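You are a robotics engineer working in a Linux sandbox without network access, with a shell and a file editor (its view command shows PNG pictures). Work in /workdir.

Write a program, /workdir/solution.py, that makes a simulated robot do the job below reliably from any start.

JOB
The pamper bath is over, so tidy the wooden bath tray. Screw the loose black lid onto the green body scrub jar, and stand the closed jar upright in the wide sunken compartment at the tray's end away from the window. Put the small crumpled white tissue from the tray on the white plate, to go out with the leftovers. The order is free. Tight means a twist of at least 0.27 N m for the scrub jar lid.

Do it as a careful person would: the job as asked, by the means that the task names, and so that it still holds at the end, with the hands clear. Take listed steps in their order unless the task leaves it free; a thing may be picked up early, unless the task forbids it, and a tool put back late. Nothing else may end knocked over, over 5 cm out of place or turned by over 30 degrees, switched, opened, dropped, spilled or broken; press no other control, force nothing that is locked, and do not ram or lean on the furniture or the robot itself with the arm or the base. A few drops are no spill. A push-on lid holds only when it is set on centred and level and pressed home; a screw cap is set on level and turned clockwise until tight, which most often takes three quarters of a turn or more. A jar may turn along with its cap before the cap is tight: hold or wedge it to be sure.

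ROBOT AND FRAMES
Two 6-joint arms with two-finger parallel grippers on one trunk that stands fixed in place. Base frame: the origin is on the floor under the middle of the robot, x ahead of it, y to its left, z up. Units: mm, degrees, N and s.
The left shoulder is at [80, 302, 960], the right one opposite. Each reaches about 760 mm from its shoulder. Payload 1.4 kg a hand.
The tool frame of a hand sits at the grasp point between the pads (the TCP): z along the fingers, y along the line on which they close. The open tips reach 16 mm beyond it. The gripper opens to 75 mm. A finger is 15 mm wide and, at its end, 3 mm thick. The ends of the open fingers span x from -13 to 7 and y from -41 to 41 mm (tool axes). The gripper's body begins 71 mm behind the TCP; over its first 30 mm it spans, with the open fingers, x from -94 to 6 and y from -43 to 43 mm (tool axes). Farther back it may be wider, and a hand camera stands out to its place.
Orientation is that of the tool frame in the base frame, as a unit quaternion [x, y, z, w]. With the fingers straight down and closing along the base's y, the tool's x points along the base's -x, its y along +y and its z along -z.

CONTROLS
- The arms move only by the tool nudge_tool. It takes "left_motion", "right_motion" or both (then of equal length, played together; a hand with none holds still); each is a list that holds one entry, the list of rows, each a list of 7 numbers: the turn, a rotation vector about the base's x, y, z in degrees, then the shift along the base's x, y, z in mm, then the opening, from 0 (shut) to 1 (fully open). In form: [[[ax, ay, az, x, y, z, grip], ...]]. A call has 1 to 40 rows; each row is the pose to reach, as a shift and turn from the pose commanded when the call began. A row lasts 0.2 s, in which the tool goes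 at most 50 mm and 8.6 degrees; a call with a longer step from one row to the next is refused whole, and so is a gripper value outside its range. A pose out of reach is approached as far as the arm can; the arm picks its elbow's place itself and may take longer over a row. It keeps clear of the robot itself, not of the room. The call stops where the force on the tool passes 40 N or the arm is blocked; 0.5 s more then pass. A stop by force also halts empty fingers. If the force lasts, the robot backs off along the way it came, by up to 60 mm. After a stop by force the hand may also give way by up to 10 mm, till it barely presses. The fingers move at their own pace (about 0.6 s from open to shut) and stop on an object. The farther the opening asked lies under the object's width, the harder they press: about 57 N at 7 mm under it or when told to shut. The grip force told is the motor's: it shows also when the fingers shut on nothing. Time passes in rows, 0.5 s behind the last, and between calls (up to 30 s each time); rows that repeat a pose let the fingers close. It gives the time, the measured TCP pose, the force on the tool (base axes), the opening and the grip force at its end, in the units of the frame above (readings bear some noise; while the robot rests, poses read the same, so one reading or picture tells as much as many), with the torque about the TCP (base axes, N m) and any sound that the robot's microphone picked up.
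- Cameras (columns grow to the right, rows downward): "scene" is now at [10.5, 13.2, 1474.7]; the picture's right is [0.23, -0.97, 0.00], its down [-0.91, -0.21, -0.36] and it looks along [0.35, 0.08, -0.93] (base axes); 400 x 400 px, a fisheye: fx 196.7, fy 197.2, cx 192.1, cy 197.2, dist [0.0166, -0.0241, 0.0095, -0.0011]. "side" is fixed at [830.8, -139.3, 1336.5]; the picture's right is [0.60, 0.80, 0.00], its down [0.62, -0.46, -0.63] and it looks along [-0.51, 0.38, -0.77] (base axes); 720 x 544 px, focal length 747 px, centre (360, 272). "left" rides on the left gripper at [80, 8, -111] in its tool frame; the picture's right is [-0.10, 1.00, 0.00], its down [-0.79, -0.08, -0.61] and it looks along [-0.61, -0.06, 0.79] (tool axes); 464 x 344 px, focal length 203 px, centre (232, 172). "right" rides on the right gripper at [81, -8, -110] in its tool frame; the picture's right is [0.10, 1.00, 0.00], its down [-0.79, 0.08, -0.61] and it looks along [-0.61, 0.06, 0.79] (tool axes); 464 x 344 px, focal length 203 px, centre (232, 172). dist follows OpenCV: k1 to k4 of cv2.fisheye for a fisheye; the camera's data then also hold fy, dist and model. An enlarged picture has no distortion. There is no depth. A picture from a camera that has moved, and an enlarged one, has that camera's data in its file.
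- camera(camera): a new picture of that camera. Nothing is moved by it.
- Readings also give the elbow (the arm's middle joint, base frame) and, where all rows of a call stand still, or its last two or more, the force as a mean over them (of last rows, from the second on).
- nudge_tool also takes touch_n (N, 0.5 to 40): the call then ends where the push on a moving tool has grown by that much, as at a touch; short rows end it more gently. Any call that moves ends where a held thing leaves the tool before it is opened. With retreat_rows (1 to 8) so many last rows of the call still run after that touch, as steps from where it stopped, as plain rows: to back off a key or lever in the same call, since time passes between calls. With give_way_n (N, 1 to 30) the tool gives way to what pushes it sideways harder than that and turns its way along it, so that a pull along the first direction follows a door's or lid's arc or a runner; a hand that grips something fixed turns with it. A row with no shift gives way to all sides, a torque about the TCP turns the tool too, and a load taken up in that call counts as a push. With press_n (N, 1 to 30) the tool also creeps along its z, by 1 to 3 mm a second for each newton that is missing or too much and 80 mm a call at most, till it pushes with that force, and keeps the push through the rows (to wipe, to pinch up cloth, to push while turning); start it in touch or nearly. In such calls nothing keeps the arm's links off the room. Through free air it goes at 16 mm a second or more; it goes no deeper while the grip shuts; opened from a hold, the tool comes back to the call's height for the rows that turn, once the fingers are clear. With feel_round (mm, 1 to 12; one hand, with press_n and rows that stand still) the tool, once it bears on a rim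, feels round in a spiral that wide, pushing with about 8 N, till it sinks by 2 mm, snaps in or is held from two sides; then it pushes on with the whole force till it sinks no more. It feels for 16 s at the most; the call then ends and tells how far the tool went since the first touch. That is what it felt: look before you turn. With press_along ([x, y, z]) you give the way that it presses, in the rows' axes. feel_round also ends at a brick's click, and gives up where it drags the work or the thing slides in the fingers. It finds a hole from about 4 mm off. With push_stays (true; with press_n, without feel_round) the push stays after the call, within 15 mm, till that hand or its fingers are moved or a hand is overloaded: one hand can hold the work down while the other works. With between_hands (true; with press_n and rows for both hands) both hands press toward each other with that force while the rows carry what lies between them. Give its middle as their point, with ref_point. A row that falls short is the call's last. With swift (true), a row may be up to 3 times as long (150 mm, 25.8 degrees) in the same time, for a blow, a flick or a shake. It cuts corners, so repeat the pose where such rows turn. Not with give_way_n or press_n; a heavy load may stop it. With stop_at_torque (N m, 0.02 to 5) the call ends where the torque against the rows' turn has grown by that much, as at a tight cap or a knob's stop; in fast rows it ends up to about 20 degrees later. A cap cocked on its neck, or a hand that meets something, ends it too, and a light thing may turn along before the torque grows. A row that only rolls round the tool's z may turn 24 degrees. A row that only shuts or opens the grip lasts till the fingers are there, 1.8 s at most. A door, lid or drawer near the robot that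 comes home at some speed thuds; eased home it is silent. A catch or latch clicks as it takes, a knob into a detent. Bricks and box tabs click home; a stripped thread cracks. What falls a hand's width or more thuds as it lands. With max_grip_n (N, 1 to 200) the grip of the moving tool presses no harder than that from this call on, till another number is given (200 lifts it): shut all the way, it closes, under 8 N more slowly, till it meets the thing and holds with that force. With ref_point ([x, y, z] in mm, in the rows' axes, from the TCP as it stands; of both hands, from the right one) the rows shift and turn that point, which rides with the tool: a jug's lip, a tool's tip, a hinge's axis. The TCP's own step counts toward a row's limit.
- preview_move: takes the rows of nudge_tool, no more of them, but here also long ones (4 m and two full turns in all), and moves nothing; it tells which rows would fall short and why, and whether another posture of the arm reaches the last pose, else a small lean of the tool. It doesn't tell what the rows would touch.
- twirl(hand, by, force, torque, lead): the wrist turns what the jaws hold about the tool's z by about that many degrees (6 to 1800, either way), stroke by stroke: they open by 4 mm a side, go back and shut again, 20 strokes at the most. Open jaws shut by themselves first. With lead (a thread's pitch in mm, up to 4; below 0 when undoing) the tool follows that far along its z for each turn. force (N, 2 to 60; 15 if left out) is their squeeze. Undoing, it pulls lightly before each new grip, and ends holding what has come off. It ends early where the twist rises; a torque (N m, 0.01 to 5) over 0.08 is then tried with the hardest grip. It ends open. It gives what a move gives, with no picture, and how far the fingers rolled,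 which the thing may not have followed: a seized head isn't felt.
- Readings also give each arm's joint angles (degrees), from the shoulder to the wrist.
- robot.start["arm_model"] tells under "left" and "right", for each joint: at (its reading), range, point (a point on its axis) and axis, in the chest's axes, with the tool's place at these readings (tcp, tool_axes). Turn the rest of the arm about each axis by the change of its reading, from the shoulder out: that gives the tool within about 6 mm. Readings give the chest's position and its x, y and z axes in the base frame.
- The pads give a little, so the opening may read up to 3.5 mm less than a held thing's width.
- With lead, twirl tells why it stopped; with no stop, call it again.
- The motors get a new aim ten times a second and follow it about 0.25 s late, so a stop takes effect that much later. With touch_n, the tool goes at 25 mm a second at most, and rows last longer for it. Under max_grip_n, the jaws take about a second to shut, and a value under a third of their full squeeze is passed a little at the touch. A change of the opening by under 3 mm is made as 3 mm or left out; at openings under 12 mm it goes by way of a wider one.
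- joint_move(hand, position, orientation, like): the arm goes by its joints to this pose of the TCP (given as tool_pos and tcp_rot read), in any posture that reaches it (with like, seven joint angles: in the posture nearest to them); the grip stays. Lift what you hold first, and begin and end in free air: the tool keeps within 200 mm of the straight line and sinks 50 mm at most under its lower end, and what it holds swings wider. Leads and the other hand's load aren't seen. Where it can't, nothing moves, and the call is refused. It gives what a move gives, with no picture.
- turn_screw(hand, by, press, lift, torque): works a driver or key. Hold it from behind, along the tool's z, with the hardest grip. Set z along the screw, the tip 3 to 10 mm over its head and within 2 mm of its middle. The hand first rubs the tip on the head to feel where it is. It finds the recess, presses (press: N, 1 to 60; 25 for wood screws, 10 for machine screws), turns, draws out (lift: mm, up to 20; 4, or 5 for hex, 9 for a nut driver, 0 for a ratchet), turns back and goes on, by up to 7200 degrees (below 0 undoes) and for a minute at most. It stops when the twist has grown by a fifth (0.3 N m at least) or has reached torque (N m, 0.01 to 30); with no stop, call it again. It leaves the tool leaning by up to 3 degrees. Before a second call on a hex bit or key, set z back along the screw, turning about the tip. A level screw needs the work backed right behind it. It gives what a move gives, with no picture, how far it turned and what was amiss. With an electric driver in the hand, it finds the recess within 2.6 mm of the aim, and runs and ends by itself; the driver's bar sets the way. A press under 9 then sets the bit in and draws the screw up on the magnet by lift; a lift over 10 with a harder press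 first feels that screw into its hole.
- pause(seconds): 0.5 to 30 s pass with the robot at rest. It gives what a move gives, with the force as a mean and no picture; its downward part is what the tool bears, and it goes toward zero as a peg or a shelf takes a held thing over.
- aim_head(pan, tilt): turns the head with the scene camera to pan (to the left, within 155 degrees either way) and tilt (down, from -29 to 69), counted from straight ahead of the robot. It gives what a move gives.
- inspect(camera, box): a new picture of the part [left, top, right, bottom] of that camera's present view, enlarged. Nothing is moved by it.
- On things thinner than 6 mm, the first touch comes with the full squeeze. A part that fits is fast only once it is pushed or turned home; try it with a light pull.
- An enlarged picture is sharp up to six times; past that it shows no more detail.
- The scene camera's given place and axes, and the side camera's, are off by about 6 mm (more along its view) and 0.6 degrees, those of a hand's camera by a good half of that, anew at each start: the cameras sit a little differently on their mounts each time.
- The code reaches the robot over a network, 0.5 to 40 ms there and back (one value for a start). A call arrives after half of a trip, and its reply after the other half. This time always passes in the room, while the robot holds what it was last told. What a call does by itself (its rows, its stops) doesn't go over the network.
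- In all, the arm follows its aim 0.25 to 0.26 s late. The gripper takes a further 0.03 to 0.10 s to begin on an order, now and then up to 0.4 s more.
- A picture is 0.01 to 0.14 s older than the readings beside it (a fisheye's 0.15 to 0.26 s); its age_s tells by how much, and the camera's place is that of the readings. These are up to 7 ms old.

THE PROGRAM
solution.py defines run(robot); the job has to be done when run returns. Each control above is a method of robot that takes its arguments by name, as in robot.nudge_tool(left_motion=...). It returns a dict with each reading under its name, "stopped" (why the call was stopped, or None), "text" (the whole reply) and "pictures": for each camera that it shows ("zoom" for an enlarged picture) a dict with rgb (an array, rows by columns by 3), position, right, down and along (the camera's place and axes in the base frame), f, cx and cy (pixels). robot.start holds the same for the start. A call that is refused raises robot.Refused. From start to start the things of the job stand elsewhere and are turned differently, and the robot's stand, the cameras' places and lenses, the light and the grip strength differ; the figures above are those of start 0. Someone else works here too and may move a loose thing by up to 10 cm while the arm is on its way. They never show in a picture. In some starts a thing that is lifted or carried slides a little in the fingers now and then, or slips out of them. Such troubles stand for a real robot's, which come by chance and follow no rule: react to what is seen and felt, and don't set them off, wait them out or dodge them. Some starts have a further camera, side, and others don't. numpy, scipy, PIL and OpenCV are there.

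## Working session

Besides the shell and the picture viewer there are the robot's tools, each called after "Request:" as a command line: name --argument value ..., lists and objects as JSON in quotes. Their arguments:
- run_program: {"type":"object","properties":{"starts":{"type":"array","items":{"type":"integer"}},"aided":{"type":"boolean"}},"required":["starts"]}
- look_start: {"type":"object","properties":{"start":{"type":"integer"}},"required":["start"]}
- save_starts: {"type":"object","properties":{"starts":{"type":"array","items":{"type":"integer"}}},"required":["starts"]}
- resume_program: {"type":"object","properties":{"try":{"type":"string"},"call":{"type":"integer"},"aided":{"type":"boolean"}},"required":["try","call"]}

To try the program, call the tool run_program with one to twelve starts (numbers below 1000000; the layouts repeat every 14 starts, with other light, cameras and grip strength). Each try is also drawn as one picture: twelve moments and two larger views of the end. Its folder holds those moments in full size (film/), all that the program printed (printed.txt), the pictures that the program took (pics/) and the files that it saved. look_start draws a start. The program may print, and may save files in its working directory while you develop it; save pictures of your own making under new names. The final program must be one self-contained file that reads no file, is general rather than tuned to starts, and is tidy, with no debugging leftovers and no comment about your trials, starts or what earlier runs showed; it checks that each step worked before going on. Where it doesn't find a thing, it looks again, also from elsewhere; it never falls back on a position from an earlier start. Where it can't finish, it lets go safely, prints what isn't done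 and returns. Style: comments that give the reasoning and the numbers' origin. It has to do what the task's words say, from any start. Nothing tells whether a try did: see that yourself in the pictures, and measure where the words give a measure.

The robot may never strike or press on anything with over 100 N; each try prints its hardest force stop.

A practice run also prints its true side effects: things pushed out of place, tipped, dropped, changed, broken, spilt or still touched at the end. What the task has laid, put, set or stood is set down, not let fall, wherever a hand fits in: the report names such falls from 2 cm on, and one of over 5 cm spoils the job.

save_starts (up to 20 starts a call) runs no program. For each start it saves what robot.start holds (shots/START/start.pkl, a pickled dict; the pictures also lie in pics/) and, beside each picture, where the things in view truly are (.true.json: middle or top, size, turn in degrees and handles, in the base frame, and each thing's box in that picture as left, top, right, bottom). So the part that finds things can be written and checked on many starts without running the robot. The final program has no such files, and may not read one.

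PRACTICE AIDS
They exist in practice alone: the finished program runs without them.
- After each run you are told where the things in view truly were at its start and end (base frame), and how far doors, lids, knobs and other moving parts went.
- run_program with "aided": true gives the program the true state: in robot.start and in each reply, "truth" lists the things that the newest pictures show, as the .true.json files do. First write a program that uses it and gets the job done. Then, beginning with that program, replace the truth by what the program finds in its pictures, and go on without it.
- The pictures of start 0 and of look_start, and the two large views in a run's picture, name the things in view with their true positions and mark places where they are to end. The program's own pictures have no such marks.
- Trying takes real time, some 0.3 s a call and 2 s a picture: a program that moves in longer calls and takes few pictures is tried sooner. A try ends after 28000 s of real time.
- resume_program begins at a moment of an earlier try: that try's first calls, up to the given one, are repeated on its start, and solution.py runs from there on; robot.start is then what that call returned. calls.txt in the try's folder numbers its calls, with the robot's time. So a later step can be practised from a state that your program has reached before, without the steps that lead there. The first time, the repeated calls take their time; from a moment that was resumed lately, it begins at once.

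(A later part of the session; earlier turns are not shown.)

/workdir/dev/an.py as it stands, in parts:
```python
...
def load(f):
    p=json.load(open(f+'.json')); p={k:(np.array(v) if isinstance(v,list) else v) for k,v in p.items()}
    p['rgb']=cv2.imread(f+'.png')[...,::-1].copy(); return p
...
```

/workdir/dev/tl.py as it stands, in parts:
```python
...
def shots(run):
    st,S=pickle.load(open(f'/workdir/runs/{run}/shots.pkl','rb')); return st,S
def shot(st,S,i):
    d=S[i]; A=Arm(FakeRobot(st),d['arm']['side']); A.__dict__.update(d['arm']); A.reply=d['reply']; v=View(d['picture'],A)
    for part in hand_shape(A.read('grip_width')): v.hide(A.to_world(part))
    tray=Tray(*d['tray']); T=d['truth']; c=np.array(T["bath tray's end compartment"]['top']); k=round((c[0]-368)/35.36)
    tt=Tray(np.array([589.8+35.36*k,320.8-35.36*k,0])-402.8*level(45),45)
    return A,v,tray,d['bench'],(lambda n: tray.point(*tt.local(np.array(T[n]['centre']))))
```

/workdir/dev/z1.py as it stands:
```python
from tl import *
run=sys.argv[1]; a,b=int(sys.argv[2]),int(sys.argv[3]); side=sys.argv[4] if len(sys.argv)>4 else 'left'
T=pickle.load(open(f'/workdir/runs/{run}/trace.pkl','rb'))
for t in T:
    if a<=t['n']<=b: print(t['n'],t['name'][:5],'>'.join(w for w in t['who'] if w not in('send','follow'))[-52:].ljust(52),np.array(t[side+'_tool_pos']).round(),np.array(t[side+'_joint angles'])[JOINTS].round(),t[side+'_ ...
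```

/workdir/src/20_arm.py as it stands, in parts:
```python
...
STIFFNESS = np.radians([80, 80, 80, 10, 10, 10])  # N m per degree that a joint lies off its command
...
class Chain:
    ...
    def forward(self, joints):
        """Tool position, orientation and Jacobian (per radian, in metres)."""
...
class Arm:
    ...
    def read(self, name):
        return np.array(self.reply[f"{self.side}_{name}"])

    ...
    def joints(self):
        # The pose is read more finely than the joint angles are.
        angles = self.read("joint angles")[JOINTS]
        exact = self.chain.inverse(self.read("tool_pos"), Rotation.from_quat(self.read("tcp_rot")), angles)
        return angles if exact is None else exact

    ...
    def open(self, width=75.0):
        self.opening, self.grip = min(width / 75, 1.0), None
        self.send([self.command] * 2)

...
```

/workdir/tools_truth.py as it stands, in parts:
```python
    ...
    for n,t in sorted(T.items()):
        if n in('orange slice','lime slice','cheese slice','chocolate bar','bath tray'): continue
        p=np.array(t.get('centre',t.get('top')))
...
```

```bash
cd /workdir/dev; grep -v "corr\|find_plate\|find_label\|find_lid " ../runs/042_start23/printed.txt | cut -c1-210 | head -90
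```

```text
/workdir/runs/042_start23
     find_tissue [-78.8 481.9 604. ] 0.77
  [0] c10 overlook L [ 10.5 191.3 770.6] h-46 w75.0 | jar [-48.8 181.8 629. ] t0 lid [ 50.2 198.7 595. ] t0
  [1] c12 see_jar L [-57.5 181.2 716.3] h-46 w75.0 | jar [-48.8 181.8 629. ] t0 lid [ 50.2 198.7 595. ] t0
  [2] c13 see_jar L [-57.1 180.2 716.6] h-46 w75.0 | jar [-48.8 181.8 629. ] t0 lid [ 50.2 198.7 595. ] t0
     find_jar [-49.6 179.6 590.8] [-1.6  1.5] 0.82
     find_mouth [-49.9 180.7 670.1] 0.65
  [3] c16 take_jar L [-50.  181.2 694.2] h-46 w75.0 | jar [-48.8 181.8 629. ] t0 lid [ 50.2 198.7 595. ] t0
     find_mouth [-48.9 180.4 669.2] 0.71
  [4] c22 lift_jar>see_held_jar L [-47.2 180.9 695.6] h-45 w67.6 | jar [-48.1 182.5 649. ] t0 lid [ 50.2 198.7 595. ] t0
     fit_label dev [-0.7 -1.1 -1.3] [0.1 0.9] 0.84
  [5] c24 stand_jar>swing_jar L [ -0.1  88.4 695.6] h-46 w67.2 | jar [ -2.8  94.8 648. ] t1 lid [ 50.2 198.7 595. ] t0
  [6] c25 swing_jar>see_held_jar L [ -3.9  89.9 692.9] h-45 w67.2 | jar [ -2.8  94.8 648. ] t1 lid [ 50.2 198.7 595. ] t0
     fit_label dev [-0.9 -0.4 -0.9] [-0.3  0.7] 0.82
  [7] c34 see_jar L [-12.7  87.8 715.6] h-46 w75.0 | jar [ -0.7  89.8 611. ] t0 lid [ 50.2 198.7 595. ] t0
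  [8] c35 see_jar L [-12.5  86.9 715.5] h-46 w75.0 | jar [ -0.7  89.8 611. ] t0 lid [ 50.2 198.7 595. ] t0
     find_jar [  8.8  87.8 570.6] [-21.4  -1.4] 0.71
     find_mouth [ -1.9  86.2 643.4] 0.41
     fit_raised_lid [ -8.4  87.3 644.3] [-23.5   3.8] 0.69
  [9] c38 take_lid_on_jar L [-44.2  86.3 657. ] h-45 w75.0 | jar [ -0.7  89.8 611. ] t0 lid [ 50.2 198.7 595. ] t0
     fit_raised_lid [-27.9  86.6 644. ] [-20.   -0.3] 0.34
Trouble: the left hand missed the lid.
     find_tissue [-78.9 481.6 604. ] 0.79
  [10] c52 overlook L [  8.9 190.  769.7] h-46 w75.0 | jar [  9.9  94.8 611. ] t0 lid [ 50.2 198.7 595. ] t0
  [11] c54 see_jar L [  2.7  97.2 716.7] h-46 w75.0 | jar [  9.9  94.8 611. ] t0 lid [ 50.2 198.7 595. ] t0
  [12] c55 see_jar L [  0.9  98.4 715.9] h-46 w75.0 | jar [  9.9  94.8 611. ] t0 lid [ 50.2 198.7 595. ] t0
     find_jar [ 11.1  90.3 571.3] [-2.6  1.5] 0.66
     find_mouth [  9.3  91.3 650.6] 0.68
  [13] c58 take_lid L [ 19.6 196.9 672.1] h-46 w75.0 | jar [  9.9  94.8 611. ] t0 lid [ 50.2 198.7 595. ] t0
  [14] c59 take_lid>see_lid L [ 19.6 193.7 673.6] h-46 w75.0 | jar [  9.9  94.8 611. ] t0 lid [ 50.2 198.7 595. ] t0
     fit_lying_lid [ 46.7 195.8 603.4] [-0.6  0.2] 0.78
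  [15] c61 take_lid>see_lid L [ 19.2 195.6 627.6] h-46 w75.0 | jar [  9.9  94.8 611. ] t0 lid [ 50.2 198.7 595. ] t0
     fit_lying_lid [ 46.6 194.6 601.8] [-0.7  0.1] 0.70
  [16] c65 take_lid>see_lid L [ 49.5 196.  608. ] h-46 w73.6 | jar [  9.9  94.8 611. ] t0 lid [ 58.  200.9 595. ] t0
     fit_lying_lid [ 50.7 196.4 604.5] [1.1 0.3] 0.42
  [17] c70 put_lid>see_held_lid L [ 46.6  91.5 689.4] h-46 w73.6 | jar [  9.9  94.8 611. ] t0 lid [ 53.   98.3 677. ] t1
     fit_raised_lid dev [ 5.  -0.  -2.8] [-0.2  0.1] 0.74
  [18] c71 put_lid L [ 46.6  91.5 689.4] h-46 w73.6 | jar [  9.9  94.8 611. ] t0 lid [ 53.   98.3 677. ] t1
     find_mouth [  8.8  91.1 650.5] 0.75
  [19] c77 put_lid>see_held_lid L [  8.8  92.  663.4] h-46 w73.6 | jar [ 16.3  96.9 611. ] t0 lid [ 17.   97.6 651. ] t1
     fit_raised_lid dev [ 0.4 -0.1 -0.2] [0.3 0.2] 0.83
  [20] c82 lift_jar>see_held_jar L [  7.7 101.6 701.2] h-140 w73.6 | jar [  7.1  99.  650. ] t1 lid [  8.5  99.  687. ] t1
     fit_label dev [ 0.2 -1.5 -2. ] [-0.2  1.7] 0.84
  [21] c85 swing_jar L [-10.9 113.2 705.1] h54 w73.6 | jar [ -4.2 107.5 654. ] t19 lid [ -9.9 118.8 690. ] t19
  [22] c86 swing_jar>see_held_jar L [-11.2 113.1 705.6] h54 w73.6 | jar [ -4.2 107.5 654. ] t19 lid [ -9.9 118.8 690. ] t19
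     fit_label dev [ 0.7  1.3 -2.6] [ 0.  -1.1] 0.98
   STOP 87 work>close_jar>hold_jar>go>follow>send stopped in row 15 (right hand): the arm was blocked (forearm on the robot's body); the com
Trouble: the right arm was stopped: stopped in row 15 (right hand): the arm was blocked (forearm on the robot's body); the commanded pose is now the measured one.
  [23] c93 stand_jar>swing_jar L [ -6.1  86.3 699.8] h-46 w73.6 | jar [  2.1  94.1 647. ] t3 lid [  0.   93.4 685. ] t3
  [24] c94 swing_jar>see_held_jar L [ -7.2  89.1 697.9] h-46 w73.6 | jar [  2.1  94.1 647. ] t3 lid [  0.   93.4 685. ] t3
     fit_label dev [ 3.3  0.3 -2.9] [-1.7  0.3] 0.77
     find_tissue [-79.  481.6 604. ] 0.79
  [25] c110 overlook L [  6.9 182.8 765.3] h-46 w75.0 | jar [  9.9  90.5 611. ] t0 lid [  9.9  90.5 649. ] t0
  [26] c112 see_jar L [ -4.3  89.3 702.4] h-46 w75.0 | jar [  9.9  90.5 611. ] t0 lid [  9.9  90.5 649. ] t0
  [27] c113 see_jar L [ -6.5  91.3 701.7] h-45 w75.0 | jar [  9.9  90.5 611. ] t0 lid [  9.9  90.5 649. ] t0
     find_jar [ 12.6  85.9 567.8] [-2.3  1.8] 0.70
     find_mouth [ 19.9  88.3 662.6] 0.21
     fit_raised_lid [  8.8  86.9 655.5] [-0.1 -1.3] 0.67
  [28] c118 take_lid_on_jar L [-11.4  88.7 683. ] h-46 w75.0 | jar [  9.9  90.5 611. ] t0 lid [  9.9  90.5 649. ] t0
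     fit_raised_lid [  9.4  88.2 655.3] [-0.2 -0.5] 0.67
  [29] c130 take_lid_on_jar>see_held_lid L [ 13.8  88.  662.3] h-46 w73.6 | jar [ 15.6  92.  611. ] t0 lid [ 15.6  92.  649. ] t0
     fit_raised_lid dev [ 5.5 -0.1 -0.8] [-0.  -0.6] 0.76
  [30] c135 lift_jar>see_held_jar L [ -1.6  94.1 711. ] h-136 w73.6 | jar [  4.9  87.  663. ] t10 lid [  0.7  91.2 699. ] t10
     fit_label dev [ 0.6 -0.   0. ] [-0.4  1.3] 0.77
  [31] c139 swing_jar L [-11.5 115.9 706.1] h54 w73.6 | jar [ -6.4 104.  658. ] t20 lid [ -9.9 116.  693. ] t20
  [32] c140 swing_jar>see_held_jar L [-11.4 114.2 708.1] h53 w73.6 | jar [ -6.4 104.  658. ] t20 lid [ -9.9 116.  693. ] t20
     fit_label dev [ 0.5  0.5 -1.3] [-0.1 -0.3] 0.91
   STOP 142 work>close_jar>hold_jar>settle>go>follow>send stopped in row 5 (right hand): the arm was blocked (forearm on the robot's body); the comm
Trouble: the right arm was stopped: stopped in row 5 (right hand): the arm was blocked (forearm on the robot's body); the commanded pose is now the measured one.
   STOP 145 recover>put_aside>let_go_of_jar>go>follow>send stopped in row 4 (right hand): the arm was blocked; the commanded pose is now the measured
Trouble: the right arm was stopped: stopped in row 4 (right hand): the arm was blocked; the commanded pose is now the measured one.
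  [33] c153 stand_jar>swing_jar L [ -6.2  90.3 697.7] h-45 w73.6 | jar [ -0.7  98.3 646. ] t6 lid [ -4.2  96.2 682. ] t6
  [34] c154 swing_jar>see_held_jar L [ -7.3  91.9 696.4] h-45 w73.6 | jar [ -0.7  98.3 646. ] t6 lid [ -4.2  96.2 682. ] t6
     fit_label dev [ 1.9 -1.6 -2.6] [-0.7  1.6] 0.75
Trouble: the tray with its plate is not in sight.
Trouble: the left arm does not reach [305. 147. 680.].
Trouble: row 1 steps farther than a row can; nothing moved.
Trouble: the left arm does not reach [305. 147. 680.].
Trouble: row 1 steps farther than a row can; nothing moved.
Trouble: the left arm does not reach [305. 147. 680.].
Not done: closing the scrub jar and standing it in the end compartment.
Trouble: row 1 steps farther than a row can; nothing moved.
Trouble: the left arm does not reach [305. 147. 680.].
Trouble: row 1 steps farther than a row can; nothing moved.
Trouble: the left arm does not reach [305. 147. 680.].
Trouble: row 1 steps farther than a row can; nothing moved.
Trouble: the left arm does not reach [305. 147. 680.].
Trouble: row 1 steps farther than a row can; nothing moved.
Trouble: the left arm does not reach [305. 147. 680.].
Trouble: row 1 steps farther than a row can; nothing moved.
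```

```bash
cd /workdir/dev; python3 z1.py 042_start23 85 90 right;  python3 z1.py 042_start23 138 146 right; for s in 13 14 15 16 21; do python3 z1.py 042_start$s 1 90 right | grep hold_jar | head -5; echo; done
```

```text
87 nudge work>close_jar>hold_jar>go                           [309. -56. 703.] [ 34.  51. 151. -75.  64. -16.] 75.0 [-0. -1.  0.]
88 nudge recover>put_aside>let_go_of_jar>go                   [309. -56. 703.] [ 34.  51. 151. -75.  64. -16.] 75.0 [ 2. -1.  0.]
89 nudge recover>put_aside>let_go_of_jar>open                 [309. -56. 703.] [ 34.  51. 151. -75.  64. -16.] 75.0 [ 1. -0.  1.]
90 nudge recover>put_aside>let_go_of_jar>go                   [322. -46. 708.] [ 34.  54. 150. -80.  63. -16.] 75.0 [ 5. -0. 11.]
138 nudge work>close_jar>swing_jar>settle>go                   [ 339. -303.  843.] [  3.  20. 114.  48.  92. -17.] 75.0 [-1.  1.  0.]
141 nudge work>close_jar>hold_jar>go                           [297. -58. 714.] [ 35.  48. 154. -75.  63. -17.] 75.0 [ 2. -2. 12.]
142 nudge work>close_jar>hold_jar>settle>go                    [304. -53. 711.] [ 35.  49. 153. -75.  64. -16.] 75.0 [ 0. -0. -1.]
143 nudge recover>put_aside>let_go_of_jar>go                   [304. -53. 711.] [ 35.  49. 153. -75.  64. -16.] 75.0 [ 1. -0. -1.]
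144 nudge recover>put_aside>let_go_of_jar>open                 [304. -53. 711.] [ 35.  49. 153. -75.  64. -16.] 75.0 [ 1. -0. -1.]
145 nudge recover>put_aside>let_go_of_jar>go                   [315. -48. 712.] [ 35.  51. 151. -77.  65. -16.] 75.0 [ 0.  1. -1.]
146 nudge recover>put_aside>let_go_of_jar>go                   [315. -48. 712.] [ 35.  51. 151. -77.  65. -16.] 75.0 [ 2.  1. -0.]
69 nudge work>close_jar>hold_jar>go                           [305. -41. 691.] [ 36.  58. 149. -82.  63. -17.] 75.1 [0. 0. 3.]
70 nudge work>close_jar>hold_jar>settle>go                    [318.  -9. 649.] [ 40.  69. 137. -84.  65. -15.] 75.1 [ 1. -1.  3.]
72 nudge work>close_jar>hold_jar>settle>go                    [341.  67. 657.] [ 46.  74. 123. -85.  69.  -7.] 75.1 [ 2. -1.  4.]
74 nudge work>close_jar>hold_jar>settle>go                    [347.  92. 661.] [ 48.  75. 118. -84.  71.  -5.] 75.1 [-1. -1.  2.]
75 nudge work>close_jar>hold_jar>go                           [355. 112. 660.] [ 49.  77. 113. -83.  71.  -4.] 75.1 [-1. -2.  3.]

69 nudge work>close_jar>hold_jar>go                           [320. -33. 686.] [ 35.  60. 145. -82.  61. -17.] 75.0 [ 0. -0.  4.]
70 nudge work>close_jar>hold_jar>settle>go                    [333.   1. 646.] [ 39.  71. 133. -84.  64. -14.] 75.0 [ 1. -1.  3.]
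72 nudge work>close_jar>hold_jar>settle>go                    [347.  70. 643.] [ 46.  76. 120. -84.  69.  -8.] 75.0 [-0. -1.  3.]
74 nudge work>close_jar>hold_jar>settle>go                    [353.  99. 648.] [ 48.  78. 114. -84.  71.  -6.] 75.0 [ 0. -1.  3.]
75 nudge work>close_jar>hold_jar>settle>go                    [356. 100. 649.] [ 48.  78. 114. -84.  71.  -6.] 75.0 [-1. -1.  1.]

68 nudge work>close_jar>hold_jar>go                           [306. -30. 691.] [ 38.  58. 148. -83.  64. -16.] 75.0 [ 2. -2.  2.]
69 nudge work>close_jar>hold_jar>settle>go                    [319.   4. 647.] [ 42.  70. 135. -84.  67. -13.] 75.0 [ 0. -1.  3.]
71 nudge work>close_jar>hold_jar>settle>go                    [336.  59. 655.] [ 46.  72. 125. -83.  70. -10.] 75.0 [ 0. -1.  3.]
73 nudge work>close_jar>hold_jar>settle>go                    [346.  82. 658.] [ 47.  74. 120. -84.  71.  -9.] 75.0 [ 0. -2.  4.]
74 nudge work>close_jar>hold_jar>settle>go                    [345.  82. 657.] [ 48.  74. 120. -84.  71.  -9.] 75.0 [ 1. -0. -2.]

65 nudge work>close_jar>hold_jar>go                           [311. -26. 688.] [ 38.  60. 146. -85.  64. -15.] 74.9 [ 1. -1.  3.]
66 nudge work>close_jar>hold_jar>settle>go                    [325.  10. 646.] [ 42.  71. 133. -85.  67. -13.] 74.9 [ 2. -2.  5.]
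67 nudge work>close_jar>hold_jar>settle>go                    [321.   8. 646.] [ 42.  71. 134. -85.  67. -13.] 74.9 [-0.  0. -3.]
69 nudge work>close_jar>hold_jar>settle>go                    [345.  62. 654.] [ 45.  73. 123. -84.  69.  -9.] 74.9 [-0. -1.  2.]
71 nudge work>close_jar>hold_jar>settle>go                    [353.  89. 655.] [ 47.  76. 117. -85.  70.  -8.] 74.9 [ 0. -1.  4.]

68 nudge work>close_jar>hold_jar>go                           [318. -33. 692.] [ 35.  60. 146. -85.  61. -16.] 75.0 [ 0. -1.  3.]
69 nudge work>close_jar>hold_jar>settle>go                    [333.   2. 650.] [ 39.  70. 134. -85.  65. -14.] 75.0 [ 1. -1.  3.]
70 nudge work>close_jar>hold_jar>settle>go                    [333.  -0. 647.] [ 39.  70. 133. -83.  64. -14.] 75.0 [-0. -0. -1.]
72 nudge work>close_jar>hold_jar>settle>go                    [348.  50. 643.] [ 43.  76. 122. -85.  66.  -8.] 75.0 [-1. -1.  3.]
74 nudge work>close_jar>hold_jar>settle>go                    [362.  84. 645.] [ 45.  78. 115. -84.  68.  -7.] 75.0 [-2. -2.  3.]
```

View /workdir/runs/042_start23/film.png

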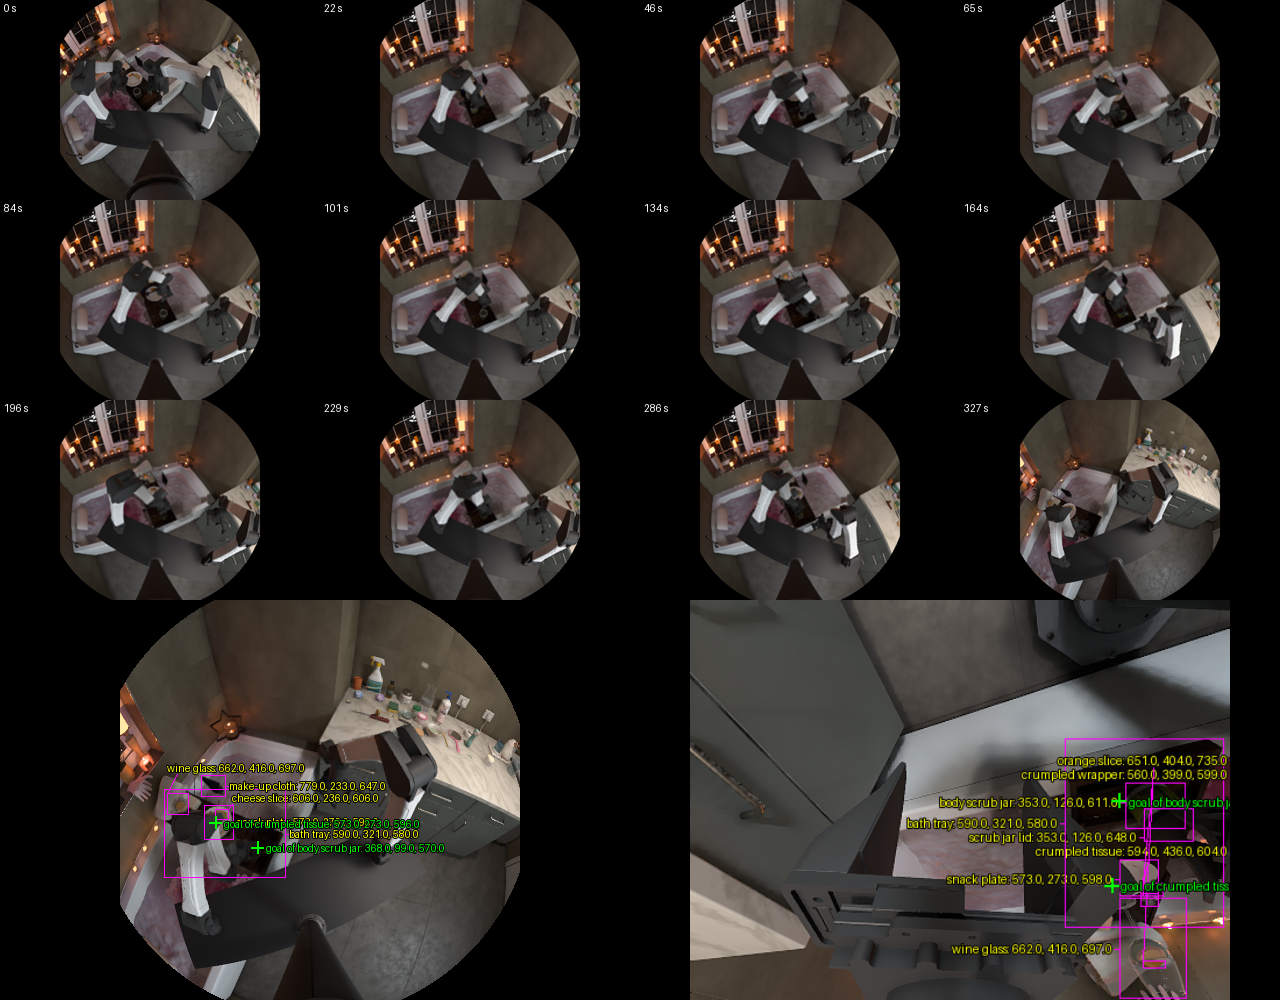

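```bash
cd /workdir/dev; python3 z1.py 042_start23 90 110 left;  python3 z1.py 042_start23 146 175 left
```

```text
90 nudge recover>put_aside>let_go_of_jar>go                   [375. 124. 705.] [ 23.  42. 118.  13.  90.  78.] 73.6 [ 0.  0. -2.]
91 nudge recover>put_aside>stand_jar>swing_jar>sweep          [366. 142. 690.] [ 16.  43. 131. -18.  62. -19.] 73.6 [-3.  0. -1.]
92 nudge recover>put_aside>stand_jar>swing_jar>settle>go      [363.  98. 703.] [ 33.  39. 128. -13.  85. -11.] 73.6 [ 0. -0. -7.]
95 nudge recover>put_aside>stand_jar>settle>go                [362.  98. 693.] [ 32.  42. 128. -15.  84. -11.] 73.6 [-2.  0. -1.]
96 nudge recover>put_aside>stand_jar>settle>go                [364.  96. 696.] [ 32.  41. 128. -15.  84. -12.] 73.6 [ 0. -1. -6.]
97 nudge recover>put_aside>stand_jar>go                       [366.  94. 669.] [ 32.  47. 126. -20.  84. -11.] 73.6 [-2.  2. -1.]
98 nudge recover>put_aside>stand_jar>go                       [366.  94. 667.] [ 32.  48. 126. -20.  84. -11.] 73.6 [-2.  1.  6.]
99 nudge recover>put_aside>stand_jar>leave_lid>release>go     [367.  92. 667.] [ 33.  48. 127. -22.  84. -11.] 73.6 [-1.  1.  3.]
100 nudge recover>put_aside>stand_jar>leave_lid>release>open   [368.  92. 667.] [ 32.  48. 127. -22.  84. -11.] 75.0 [-0.  0.  4.]
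101 nudge recover>put_aside>stand_jar>leave_lid>go             [364.  97. 687.] [ 32.  43. 132. -25.  84. -12.] 75.0 [ 1. -2. -3.]
102 nudge recover>back_off>go                                  [349. 112. 744.] [ 31.  27. 142. -22.  83. -12.] 75.0 [ 2. -1. -2.]
103 nudge survey>park>go                                       [349. 112. 744.] [ 31.  27. 142. -22.  83. -12.] 75.0 [ 1. -2. -3.]
104 nudge survey>park>go                                       [349. 112. 744.] [ 31.  27. 142. -22.  83. -12.] 75.0 [ 2. -2. -3.]
105 nudge survey>park>go                                       [355. 109. 783.] [ 31.  18. 142. -18.  83. -13.] 75.0 [ 1. -1. -3.]
106 nudge survey>park>go                                       [266. 524. 884.] [-46.  18. 106.  55.  86. -25.] 75.0 [-2. -3. -1.]
107 aim_h survey>head_view                                     [266. 524. 884.] [-46.  18. 106.  55.  86. -25.] 75.0 [-2. -3. -1.]
109 nudge work>overlook>travel>go                              [440. 153. 769.] [ 21.  39. 102.  24.  82. -24.] 75.0 [-4.  2.  0.]
146 nudge recover>put_aside>let_go_of_jar>go                   [372. 132. 702.] [ 23.  42. 118.  14.  94.  77.] 73.6 [-1.  0. -2.]
147 nudge recover>put_aside>let_go_of_jar>open                 [372. 132. 702.] [ 23.  42. 118.  14.  94.  77.] 73.6 [-1.  1. -2.]
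148 nudge recover>put_aside>let_go_of_jar>go                   [372. 132. 702.] [ 23.  42. 118.  14.  94.  77.] 73.6 [-1.  0. -2.]
149 nudge recover>put_aside>let_go_of_jar>go                   [372. 132. 702.] [ 23.  42. 118.  14.  94.  77.] 73.6 [-1.  1. -2.]
150 nudge recover>put_aside>stand_jar>swing_jar>sweep          [359. 148. 688.] [ 16.  43. 136. -26.  62. -18.] 73.6 [-1.  0. -1.]
151 nudge recover>put_aside>stand_jar>swing_jar>settle>go      [361.  97. 700.] [ 34.  39. 135. -26.  86. -11.] 73.6 [ 1.  0. -6.]
152 nudge recover>put_aside>stand_jar>swing_jar>settle>go      [365. 102. 702.] [ 33.  39. 135. -25.  86. -12.] 73.6 [-0. -1. -3.]
155 nudge recover>put_aside>stand_jar>settle>go                [366. 102. 692.] [ 32.  41. 134. -27.  86. -11.] 73.6 [ 0. -1. -1.]
156 nudge recover>put_aside>stand_jar>settle>go                [365. 104. 692.] [ 32.  41. 134. -26.  86. -12.] 73.6 [-1. -0. -6.]
157 nudge recover>put_aside>stand_jar>settle>go                [364. 102. 694.] [ 32.  41. 134. -26.  86. -11.] 73.6 [-1.  1. -4.]
158 nudge recover>put_aside>stand_jar>settle>go                [366. 103. 694.] [ 32.  41. 134. -26.  86. -12.] 73.6 [-0. -0. -1.]
159 nudge recover>put_aside>stand_jar>go                       [363. 100. 669.] [ 33.  47. 133. -30.  86. -11.] 73.6 [-3.  2.  7.]
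160 nudge recover>put_aside>stand_jar>go                       [366.  99. 666.] [ 32.  48. 132. -32.  85. -11.] 73.6 [-5.  4. 15.]
161 nudge recover>put_aside>stand_jar>leave_lid>release>go     [365.  98. 667.] [ 32.  49. 137. -43.  84. -11.] 73.6 [-5.  2. 18.]
162 nudge recover>put_aside>stand_jar>leave_lid>release>open   [368.  99. 664.] [ 32.  50. 137. -45.  85. -11.] 75.0 [-2.  1.  9.]
163 nudge recover>put_aside>stand_jar>leave_lid>go             [350. 119. 667.] [ 32.  51. 146. -59.  87. -11.] 75.0 [-0. -1. -6.]
164 nudge recover>back_off>go                                  [334. 134. 671.] [ 32.  55. 153. -75.  88. -12.] 75.0 [-0. -0. -3.]
165 nudge survey>park>go                                       [334. 134. 671.] [ 32.  55. 153. -75.  88. -12.] 75.0 [-0. -3. -2.]
166 nudge survey>park>go                                       [334. 134. 671.] [ 32.  55. 153. -75.  88. -12.] 75.0 [ 0. -1. -2.]
167 nudge survey>park>go                                       [334. 134. 671.] [ 32.  55. 153. -75.  88. -12.] 75.0 [-0. -2. -3.]
168 nudge survey>park>go                                       [341. 129. 658.] [ 30.  62. 150. -83.  85.  -9.] 75.0 [-4. -2. 12.]
169 aim_h survey>head_view                                     [341. 129. 658.] [ 30.  62. 150. -83.  85.  -9.] 75.0 [-4. -3. 12.]
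171 aim_h survey>head_view                                     [341. 129. 657.] [ 30.  62. 150. -83.  85.  -9.] 75.0 [-4. -2. 11.]
173 aim_h survey>head_view                                     [341. 129. 657.] [ 30.  62. 150. -83.  85.  -9.] 75.0 [-4. -3. 12.]
175 aim_h survey>head_view                                     [341. 129. 657.] [ 30.  62. 150. -83.  85.  -9.] 75.0 [-4. -3. 11.]
```

```bash
cd /workdir/dev; cat > z2.py <<'EOF'
from tl import *
for run in sys.argv[1:]:
    st,S=shots(run)
    for i in range(len(S)):
        A,v,tray,b,tru=shot(st,S,i)
        now=A.joints(); w=np.r_[A.read('ft_force'),A.read('ft_torque')]
        est=now-A.chain.forward(now)[2].T@w/STIFFNESS
        print(i,S[i]['n'],A.side,S[i]['where'].ljust(16),'cmd-q',(A.command-now).round(2),'cmd-est',(A.command-est).round(2),'bias',A.bias)
EOF
python3 z2.py 042_start23 | awk 'NR%3==1 || NR>21'; python3 - <<'EOF'
import pickle
T=pickle.load(open('/workdir/runs/042_start23/trace.pkl','rb'))
for t in T:
    if t['n'] in (87,): print(t['text'])
EOF
```

```text
0 10 left overlook         cmd-q [ 0.3  0.5 -0.3  0.3 -0.2 -0.4] cmd-est [ 0.2  0.8  0.7  5.9 -0.  -0.1] bias [ 0.  -0.3 -0.1 -0.   0.  -0.1]
3 16 left take_jar         cmd-q [ 0.2  0.7 -0.4 -0.4  0.3  0.3] cmd-est [ 0.3  0.7  0.   2.1 -0.3  0.5] bias [-0.  -0.1 -0.2 -0.1 -0.1  0. ]
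6 25 left see_held_jar     cmd-q [ 0.3 -0.2 -0.6 -0.5  0.5  0.5] cmd-est [ 0.6  0.6  0.6  4.8 -0.7  0.6] bias [ 0.1 -0.2 -0.  -0.   0.1  0.1]
9 38 left take_lid_on_jar  cmd-q [ 0.2  0.4 -0.3 -0.2 -0.2  0.2] cmd-est [ 0.2 -0.5 -0.8 -3.8 -0.6 -0. ] bias [-0.  -0.3 -0.1  0.2 -0.1  0. ]
12 55 left see_jar          cmd-q [ 0.   0.5  0.8 -0.8  0.3  0.5] cmd-est [-0.3  0.1  0.5 -0.9  1.5 -0. ] bias [-0.1 -0.2  0.2 -0.4  0.1  0.1]
15 61 left see_lid          cmd-q [ 0.1  0.5  0.1 -0.8  0.3  0.1] cmd-est [0.1 0.6 0.8 2.8 0.1 0.5] bias [-0.  -0.2  0.1 -0.3 -0.   0. ]
18 71 left put_lid          cmd-q [-0.1 -0.2 -0.2 -0.1 -0.1 -0.3] cmd-est [ 0.  -0.   0.1  1.  -0.3  0.2] bias [-0.  -0.4  0.1 -0.1  0.  -0. ]
21 85 left swing_jar        cmd-q [-0.2 -1.8 -0.1 -0.1 -1.4 -0.4] cmd-est [-0.2 -0.4 -0.1 -2.9  0.7  0.3] bias [-0.1 -0.3 -0.   0.2 -0.2 -0.1]
22 86 left see_held_jar     cmd-q [-0.2 -1.8 -0.1 -0.1 -1.4 -0.4] cmd-est [-0.2 -0.4 -0.1 -2.9  0.7  0.3] bias [-0.1 -0.3 -0.   0.2 -0.2 -0.1]
23 93 left swing_jar        cmd-q [-0.4 -2.3 -5.   5.2 -1.9 -0.6] cmd-est [-0.3 -0.7 -4.3  7.1 -2.  -0.8] bias [-0.4 -0.9 -2.5  2.5 -1.9 -0.9]
24 94 left see_held_jar     cmd-q [-0.4 -2.3 -5.   5.2 -1.9 -0.6] cmd-est [-0.3 -0.7 -4.3  7.1 -2.  -0.8] bias [-0.4 -0.9 -2.5  2.5 -1.9 -0.9]
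25 110 left overlook         cmd-q [-0.3  2.3 -6.7  6.6 -2.  -1.4] cmd-est [-0.6  2.7 -5.6 12.3 -1.3 -0.9] bias [-0.3  1.  -2.5  2.5 -1.8 -0.8]
26 112 left see_jar          cmd-q [-0.6  0.1 -3.7  5.6 -2.1 -0.9] cmd-est [-0.7 -0.6 -4.1  4.6 -2.2 -1. ] bias [-0.6 -0.  -2.5  2.5 -2.2 -1. ]
27 113 left see_jar          cmd-q [-0.6  0.1 -3.7  5.6 -2.1 -0.9] cmd-est [-0.7 -0.6 -4.1  4.6 -2.2 -1. ] bias [-0.6 -0.  -2.5  2.5 -2.2 -1. ]
28 118 left take_lid_on_jar  cmd-q [-0.9 -1.9 -4.   7.1 -2.7 -1.3] cmd-est [-0.8 -1.3 -3.9  7.3 -2.7 -1.2] bias [-0.7 -1.3 -2.5  2.5 -2.3 -1. ]
29 130 left see_held_lid     cmd-q [-0.6 -0.6 -4.1  6.  -1.9 -0.9] cmd-est [-0.7 -0.5 -3.5  8.6 -2.4 -0.8] bias [-0.7 -1.7 -2.5  2.5 -2.2 -1. ]
30 135 left see_held_jar     cmd-q [ 1.  -1.7 -4.7  6.1  0.3 -0.1] cmd-est [ 0.9 -0.9 -5.3  0.4  2.7 -0.8] bias [-0.2 -0.8 -2.5  2.5 -1.3 -0.8]
31 139 left swing_jar        cmd-q [-0.2 -3.3 -0.2 -0.5 -2.6  0.1] cmd-est [-0.4 -2.4 -0.4 -4.1 -0.   0.3] bias [-0.3 -1.7 -0.4  0.4 -1.7 -0.4]
32 140 left see_held_jar     cmd-q [-0.2 -3.3 -0.2 -0.5 -2.6  0.1] cmd-est [-0.4 -2.4 -0.4 -4.1 -0.   0.3] bias [-0.3 -1.7 -0.4  0.4 -1.7 -0.4]
33 153 left swing_jar        cmd-q [-1.5 -3.6 -9.9 13.9 -5.5 -1.5] cmd-est [-1.2 -2.9 -9.7 15.2 -6.6 -1. ] bias [-1.1 -2.5 -2.5  2.5 -2.5 -1.4]
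34 154 left see_held_jar     cmd-q [-1.5 -3.6 -9.9 13.9 -5.5 -1.5] cmd-est [-1.2 -2.9 -9.7 15.2 -6.6 -1. ] bias [-1.1 -2.5 -2.5  2.5 -2.5 -1.4]
time_s: 160.9
left_tool_pos: [375.1, 123.9, 705.3]
left_tcp_rot: [-0.46, 0.886, -0.045, 0.043]
left_ft_force: [-0.9, 0.1, -1.9]
left_ft_torque: [-0.02, -0.01, 0.01]
left_grip_width: 73.6
left_grip_force: 58.1
left_joint angles: [22.6, 42.4, 0.0, 117.5, 13.0, 90.5, 77.5]
left_elbow: [243.1, 224.0, 1155.0]
right_tool_pos: [308.9, -56.5, 703.0]
right_tcp_rot: [-0.461, 0.749, 0.269, 0.393]
right_ft_force: [-0.1, -0.7, 0.2]
right_ft_torque: [0.01, -0.07, -0.01]
right_grip_width: 75.0
right_grip_force: 0.1
right_joint angles: [34.0, 51.2, 0.0, 151.4, -75.1, 63.7, -16.1]
right_elbow: [246.9, -174.0, 1124.9]
right hand out of reach, approached as far as the arm can: row 14 (row 14: the arm would meet the robot's body; short by 7.0 mm and 2.0 degrees)
right joints allow a turn about the tool's z of: [140.0, -10.0]
the right forearm leant on something, up to 14 N
chest position: [-0.0, 0.2, 960.0]
chest axes: [[1.0, 0.0, -0.0001], [0.0, 1.0, 0.0], [0.0001, 0.0, 1.0]]
head pan, tilt: [22.0, 58.9]
stops so far: 1
stopped in row 15 (right hand): the arm was blocked (forearm on the robot's body); the commanded pose is now the measured one
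```

```bash
cd /workdir/dev; grep -v "find_plate\|find_label\|find_lid " ../runs/042_start20/printed.txt | cut -c1-200 | sed -n '/Done: closing/,$p' | head -40; python3 z1.py 042_start20 128 156 left;  python3 - <<'EOF'
import pickle
T=pickle.load(open('/workdir/runs/042_start20/trace.pkl','rb'))
for t in T:
    if t['n'] in (150,): print(t['text'][-700:])
EOF
```

```text
Done: closing the scrub jar and standing it in the end compartment.
     find_tissue [-79.2 490.7 604. ] 0.86
  [24] c124 overlook L [ 12.8 193.2 778.4] h-45 w75.0 | jar [ -2.4  97.6 611. ] t0 lid [ -2.4  97.6 648. ] t0
     corr [-0.1 -0.8 -0.3] [5.3 5.8 3.1] m0.95
  [25] c126 overlook L [-47.9 319.3 765.8] h-45 w75.0 | jar [ -2.4  97.6 611. ] t0 lid [ -2.4  97.6 648. ] t0
     corr [ 0.7 -2.9 -0. ] [2.  3.5 6.9] m0.88
  [26] c129 take>hover L [-117.5  468.2  768.4] h-13 w54.0 | tis [-78.1 487.2 604. ] t0 plate [ 21.6 356.4 598. ] t0
     corr [ 1.5  1.5 -1.2] [-1.2  4.9 -8.6] m0.86
  [27] c130 take>hover L [-121.7  470.8  759.7] h-14 w54.0 | tis [-78.1 487.2 604. ] t0 plate [ 21.6 356.4 598. ] t0
     find_tissue [-81.  491.6 604. ] 0.79
     find_wrapper [-82.5 440.7 599. ] 0.83
  [28] c132 take>hover L [-113.7  458.2  709.3] h-1 w54.0 | tis [-78.1 487.2 604. ] t0 plate [ 21.6 356.4 598. ] t0
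     corr [-0.5 -0.1 -0.5] [1.1 1.6 0.7] m0.75
  [29] c133 take>hover L [-114.  460.  710.] h-1 w54.0 | tis [-78.1 487.2 604. ] t0 plate [ 21.6 356.4 598. ] t0
     find_tissue [-81.5 490.9 604. ] 0.79
  [30] c141 put L [  9.8 359.9 649.5] h-8 w20.4 | tis [ 11.7 346.5 643. ] t16 plate [ 21.6 356.4 598. ] t0
  [31] c148 overlook L [-55.1 312.9 755.8] h-45 w36.6 | jar [ -2.4  97.6 611. ] t0 lid [ -2.4  97.6 648. ] t0
Trouble: the left camera does not make out the tray.
   STOP 150 survey>park>go>follow>send stopped in row 18 (left hand): the arm was blocked; the commanded pose is now the measured
Trouble: the left arm was stopped: stopped in row 18 (left hand): the arm was blocked; the commanded pose is now the measured one.
     find_tissue [ 72. 542. 604.] 0.00
  [32] c154 overlook L [ -1.3 173.4 752.6] h-45 w75.0 | jar [ -2.4  97.6 611. ] t0 lid [ -2.4  97.6 648. ] t0
Trouble: the left camera does not make out the tray.
Trouble: the left arm does not reach [501. 100. 793.].
Trouble: the left arm does not reach [503.  96. 755.].
Trouble: the left arm does not reach [501. 100. 793.].
Trouble: the left arm does not reach [503.  96. 755.].
Trouble: the left arm does not reach [501. 100. 793.].
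Trouble: the left arm does not reach [503.  96. 755.].
Trouble: the left arm does not reach [501. 100. 793.].
Not done: putting the tissue on the plate.
Trouble: the left arm does not reach [503.  96. 755.].
END call 154 t None
                                                                                                                                                                                                        
128 nudge work>take>hover>settle>go                            [623. 373. 748.] [ -8.  67.  55.  33.  82. -22.] 54.0 [ 2.  0. -2.]
131 nudge work>take>hover>settle>go                            [621. 358. 696.] [-6. 66. 73.  7. 88. -8.] 54.0 [-3. -1.  3.]
134 nudge work>take>settle>go                                  [638. 358. 621.] [ -6.  78.  81. -30.  86.  -7.] 54.0 [-4. -1.  4.]
135 nudge work>take>settle>go                                  [638. 356. 620.] [ -6.  78.  81. -31.  86.  -7.] 54.0 [-1.  1.  3.]
136 nudge work>take>go                                         [667. 354. 591.] [ -6.  89.  64. -25.  86.  -6.] 54.0 [-5.  0.  4.]
137 nudge work>take>grasp                                      [667. 353. 590.] [ -5.  89.  64. -24.  87.  -6.] 20.7 [-2.  1.  2.]
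138 nudge work>take>go                                         [661. 354. 629.] [ -6.  80.  73. -24.  87.  -6.] 20.4 [ 5.  0. -4.]
139 nudge work>put>go                                          [650. 276. 627.] [  3.  78.  78. -27.  93.  -1.] 20.4 [ 4.  1. -4.]
140 nudge work>put>go                                          [638. 200. 634.] [11. 80. 60.  5. 94.  1.] 20.4 [-5.  2.  3.]
142 nudge work>put>settle>go                                   [640. 201. 611.] [11. 85. 54.  6. 94.  1.] 20.4 [-3. -0.  2.]
143 nudge work>put>go                                          [640. 199. 602.] [11. 87. 53.  5. 94.  1.] 20.4 [-7.  1.  7.]
144 nudge work>put>open                                        [639. 200. 601.] [11. 87. 53.  5. 94.  1.] 36.6 [-4.  0.  4.]
145 nudge work>put>go                                          [619. 201. 643.] [11. 75. 69.  1. 94.  1.] 36.6 [ 5. -0. -4.]
146 nudge work>overlook>travel>go                              [619. 202. 754.] [11. 59. 74. 13. 94.  1.] 36.6 [ 1. -0. -3.]
147 nudge work>overlook>travel>go                              [558. 213. 750.] [ 11.  82.  22.  74.  86. -34.] 36.6 [ 8. -2. -3.]
149 nudge recover>back_off>go                                  [554. 221. 818.] [ 10.  75.  21.  81.  86. -34.] 36.6 [ 5. -1. -0.]
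150 nudge survey>park>go                                       [250. 496. 875.] [-40.  16. 112.  54.  95. -20.] 75.0 [-2. -2. -2.]
151 aim_h survey>head_view                                     [251. 497. 875.] [-40.  16. 112.  54.  95. -20.] 75.0 [-2. -2. -2.]
153 nudge work>overlook>travel>go                              [498.  76. 748.] [ 27.  85.  17.  78.  86. -18.] 75.0 [ 4. -2. -3.]
.1
left_joint angles: [-39.5, 15.8, 0.0, 112.1, 54.4, 95.3, -19.9]
left_elbow: [131.1, 358.0, 1214.0]
right_tool_pos: [328.3, -266.7, 819.3]
right_tcp_rot: [-0.168, 0.982, 0.086, 0.032]
right_ft_force: [-0.5, 0.6, 0.5]
right_ft_torque: [0.0, 0.04, 0.0]
right_grip_width: 75.0
right_grip_force: 0.0
right_joint angles: [3.4, 17.5, 0.0, 123.1, 36.9, 79.9, -15.8]
right_elbow: [159.0, -293.7, 1212.0]
left joints allow a turn about the tool's z of: [100.0, -140.0]
chest position: [-0.1, 0.1, 959.9]
chest axes: [[1.0, 0.0, 0.0], [0.0, 1.0, 0.0], [0.0, 0.0, 1.0]]
head pan, tilt: [22.1, 59.1]
stops so far: 1
stopped in row 18 (left hand): the arm was blocked; the commanded pose is now the measured one
```

```bash
cd /workdir/dev; cat > z3.py <<'EOF'
from tl import *
for run in sys.argv[1:]:
    T=pickle.load(open(f'/workdir/runs/{run}/trace.pkl','rb')); last=None
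    print('==',run)
    for t in T:
        L=t['truth'].get('lime slice'); 
        if not L: continue
        cur=(tuple(L['centre']),L['tilt'],L.get('turn',L.get('yaw')))
        if last is None or np.abs(np.subtract(cur[0],last[0])).max()>1.5 or abs(cur[1]-last[1])>3:
            print(t['n'],t['time_s'],'>'.join(w for w in t['who'] if w not in('send','follow'))[-50:],cur); last=cur
EOF
python3 - <<'EOF'
import pickle
T=pickle.load(open('/workdir/runs/042_start20/trace.pkl','rb'))
print([t['truth']['lime slice'] for t in T if 'lime slice' in t['truth']][0]); print(sum('lime slice' in t['truth'] for t in T), len(T))
EOF
python3 z3.py 042_start{10,12,13,14,15,16,17,18,19,20,21,23}
```

```text
{'name': 'lime slice', 'centre': [733.0, 346.0, 721.0], 'size': [64.0, 64.0, 10.0], 'yaw': -50.0, 'tilt': 55, 'foot_top_z': [688.0, 755.0]}
106 115
== 042_start10
2 3.3 survey>park>go ((733.0, 346.0, 721.0), 55, -50.0)
== 042_start12
2 3.2 survey>park>go ((698.0, 381.0, 721.0), 55, -50.0)
== 042_start13
2 3.7 survey>park>go ((662.0, 416.0, 721.0), 55, -50.0)
== 042_start14
4 6.2 survey>park>go ((662.0, 416.0, 721.0), 55, -50.0)
== 042_start15
2 3.8 survey>park>go ((662.0, 416.0, 721.0), 55, -50.0)
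== 042_start16
2 3.9 survey>park>go ((662.0, 417.0, 721.0), 55, -50.0)
== 042_start17
7 13.9 work>overlook>travel>go ((698.0, 381.0, 721.0), 55, -50.0)
== 042_start18
2 3.5 survey>park>go ((698.0, 381.0, 721.0), 55, -50.0)
104 186.9 work>close_jar>screw>go ((692.0, 374.0, 725.0), 12, -52.0)
105 188.6 work>close_jar>screw>go ((693.0, 374.0, 729.0), 3, -53.0)
== 042_start19
2 3.5 survey>park>go ((733.0, 346.0, 721.0), 55, -50.0)
== 042_start20
2 3.5 survey>park>go ((733.0, 346.0, 721.0), 55, -50.0)
87 157.6 work>close_jar>screw>go ((730.0, 342.0, 723.0), 46, -43.0)
88 159.1 work>close_jar>screw>go ((729.0, 340.0, 726.0), 25, -47.0)
89 160.7 work>close_jar>screw>go ((730.0, 341.0, 723.0), 23, -45.0)
90 162.2 work>close_jar>screw>go ((731.0, 339.0, 725.0), 29, -46.0)
== 042_start21
2 4.0 survey>park>go ((662.0, 416.0, 721.0), 55, -50.0)
== 042_start23
2 3.7 survey>park>go ((662.0, 416.0, 721.0), 55, -50.0)
```

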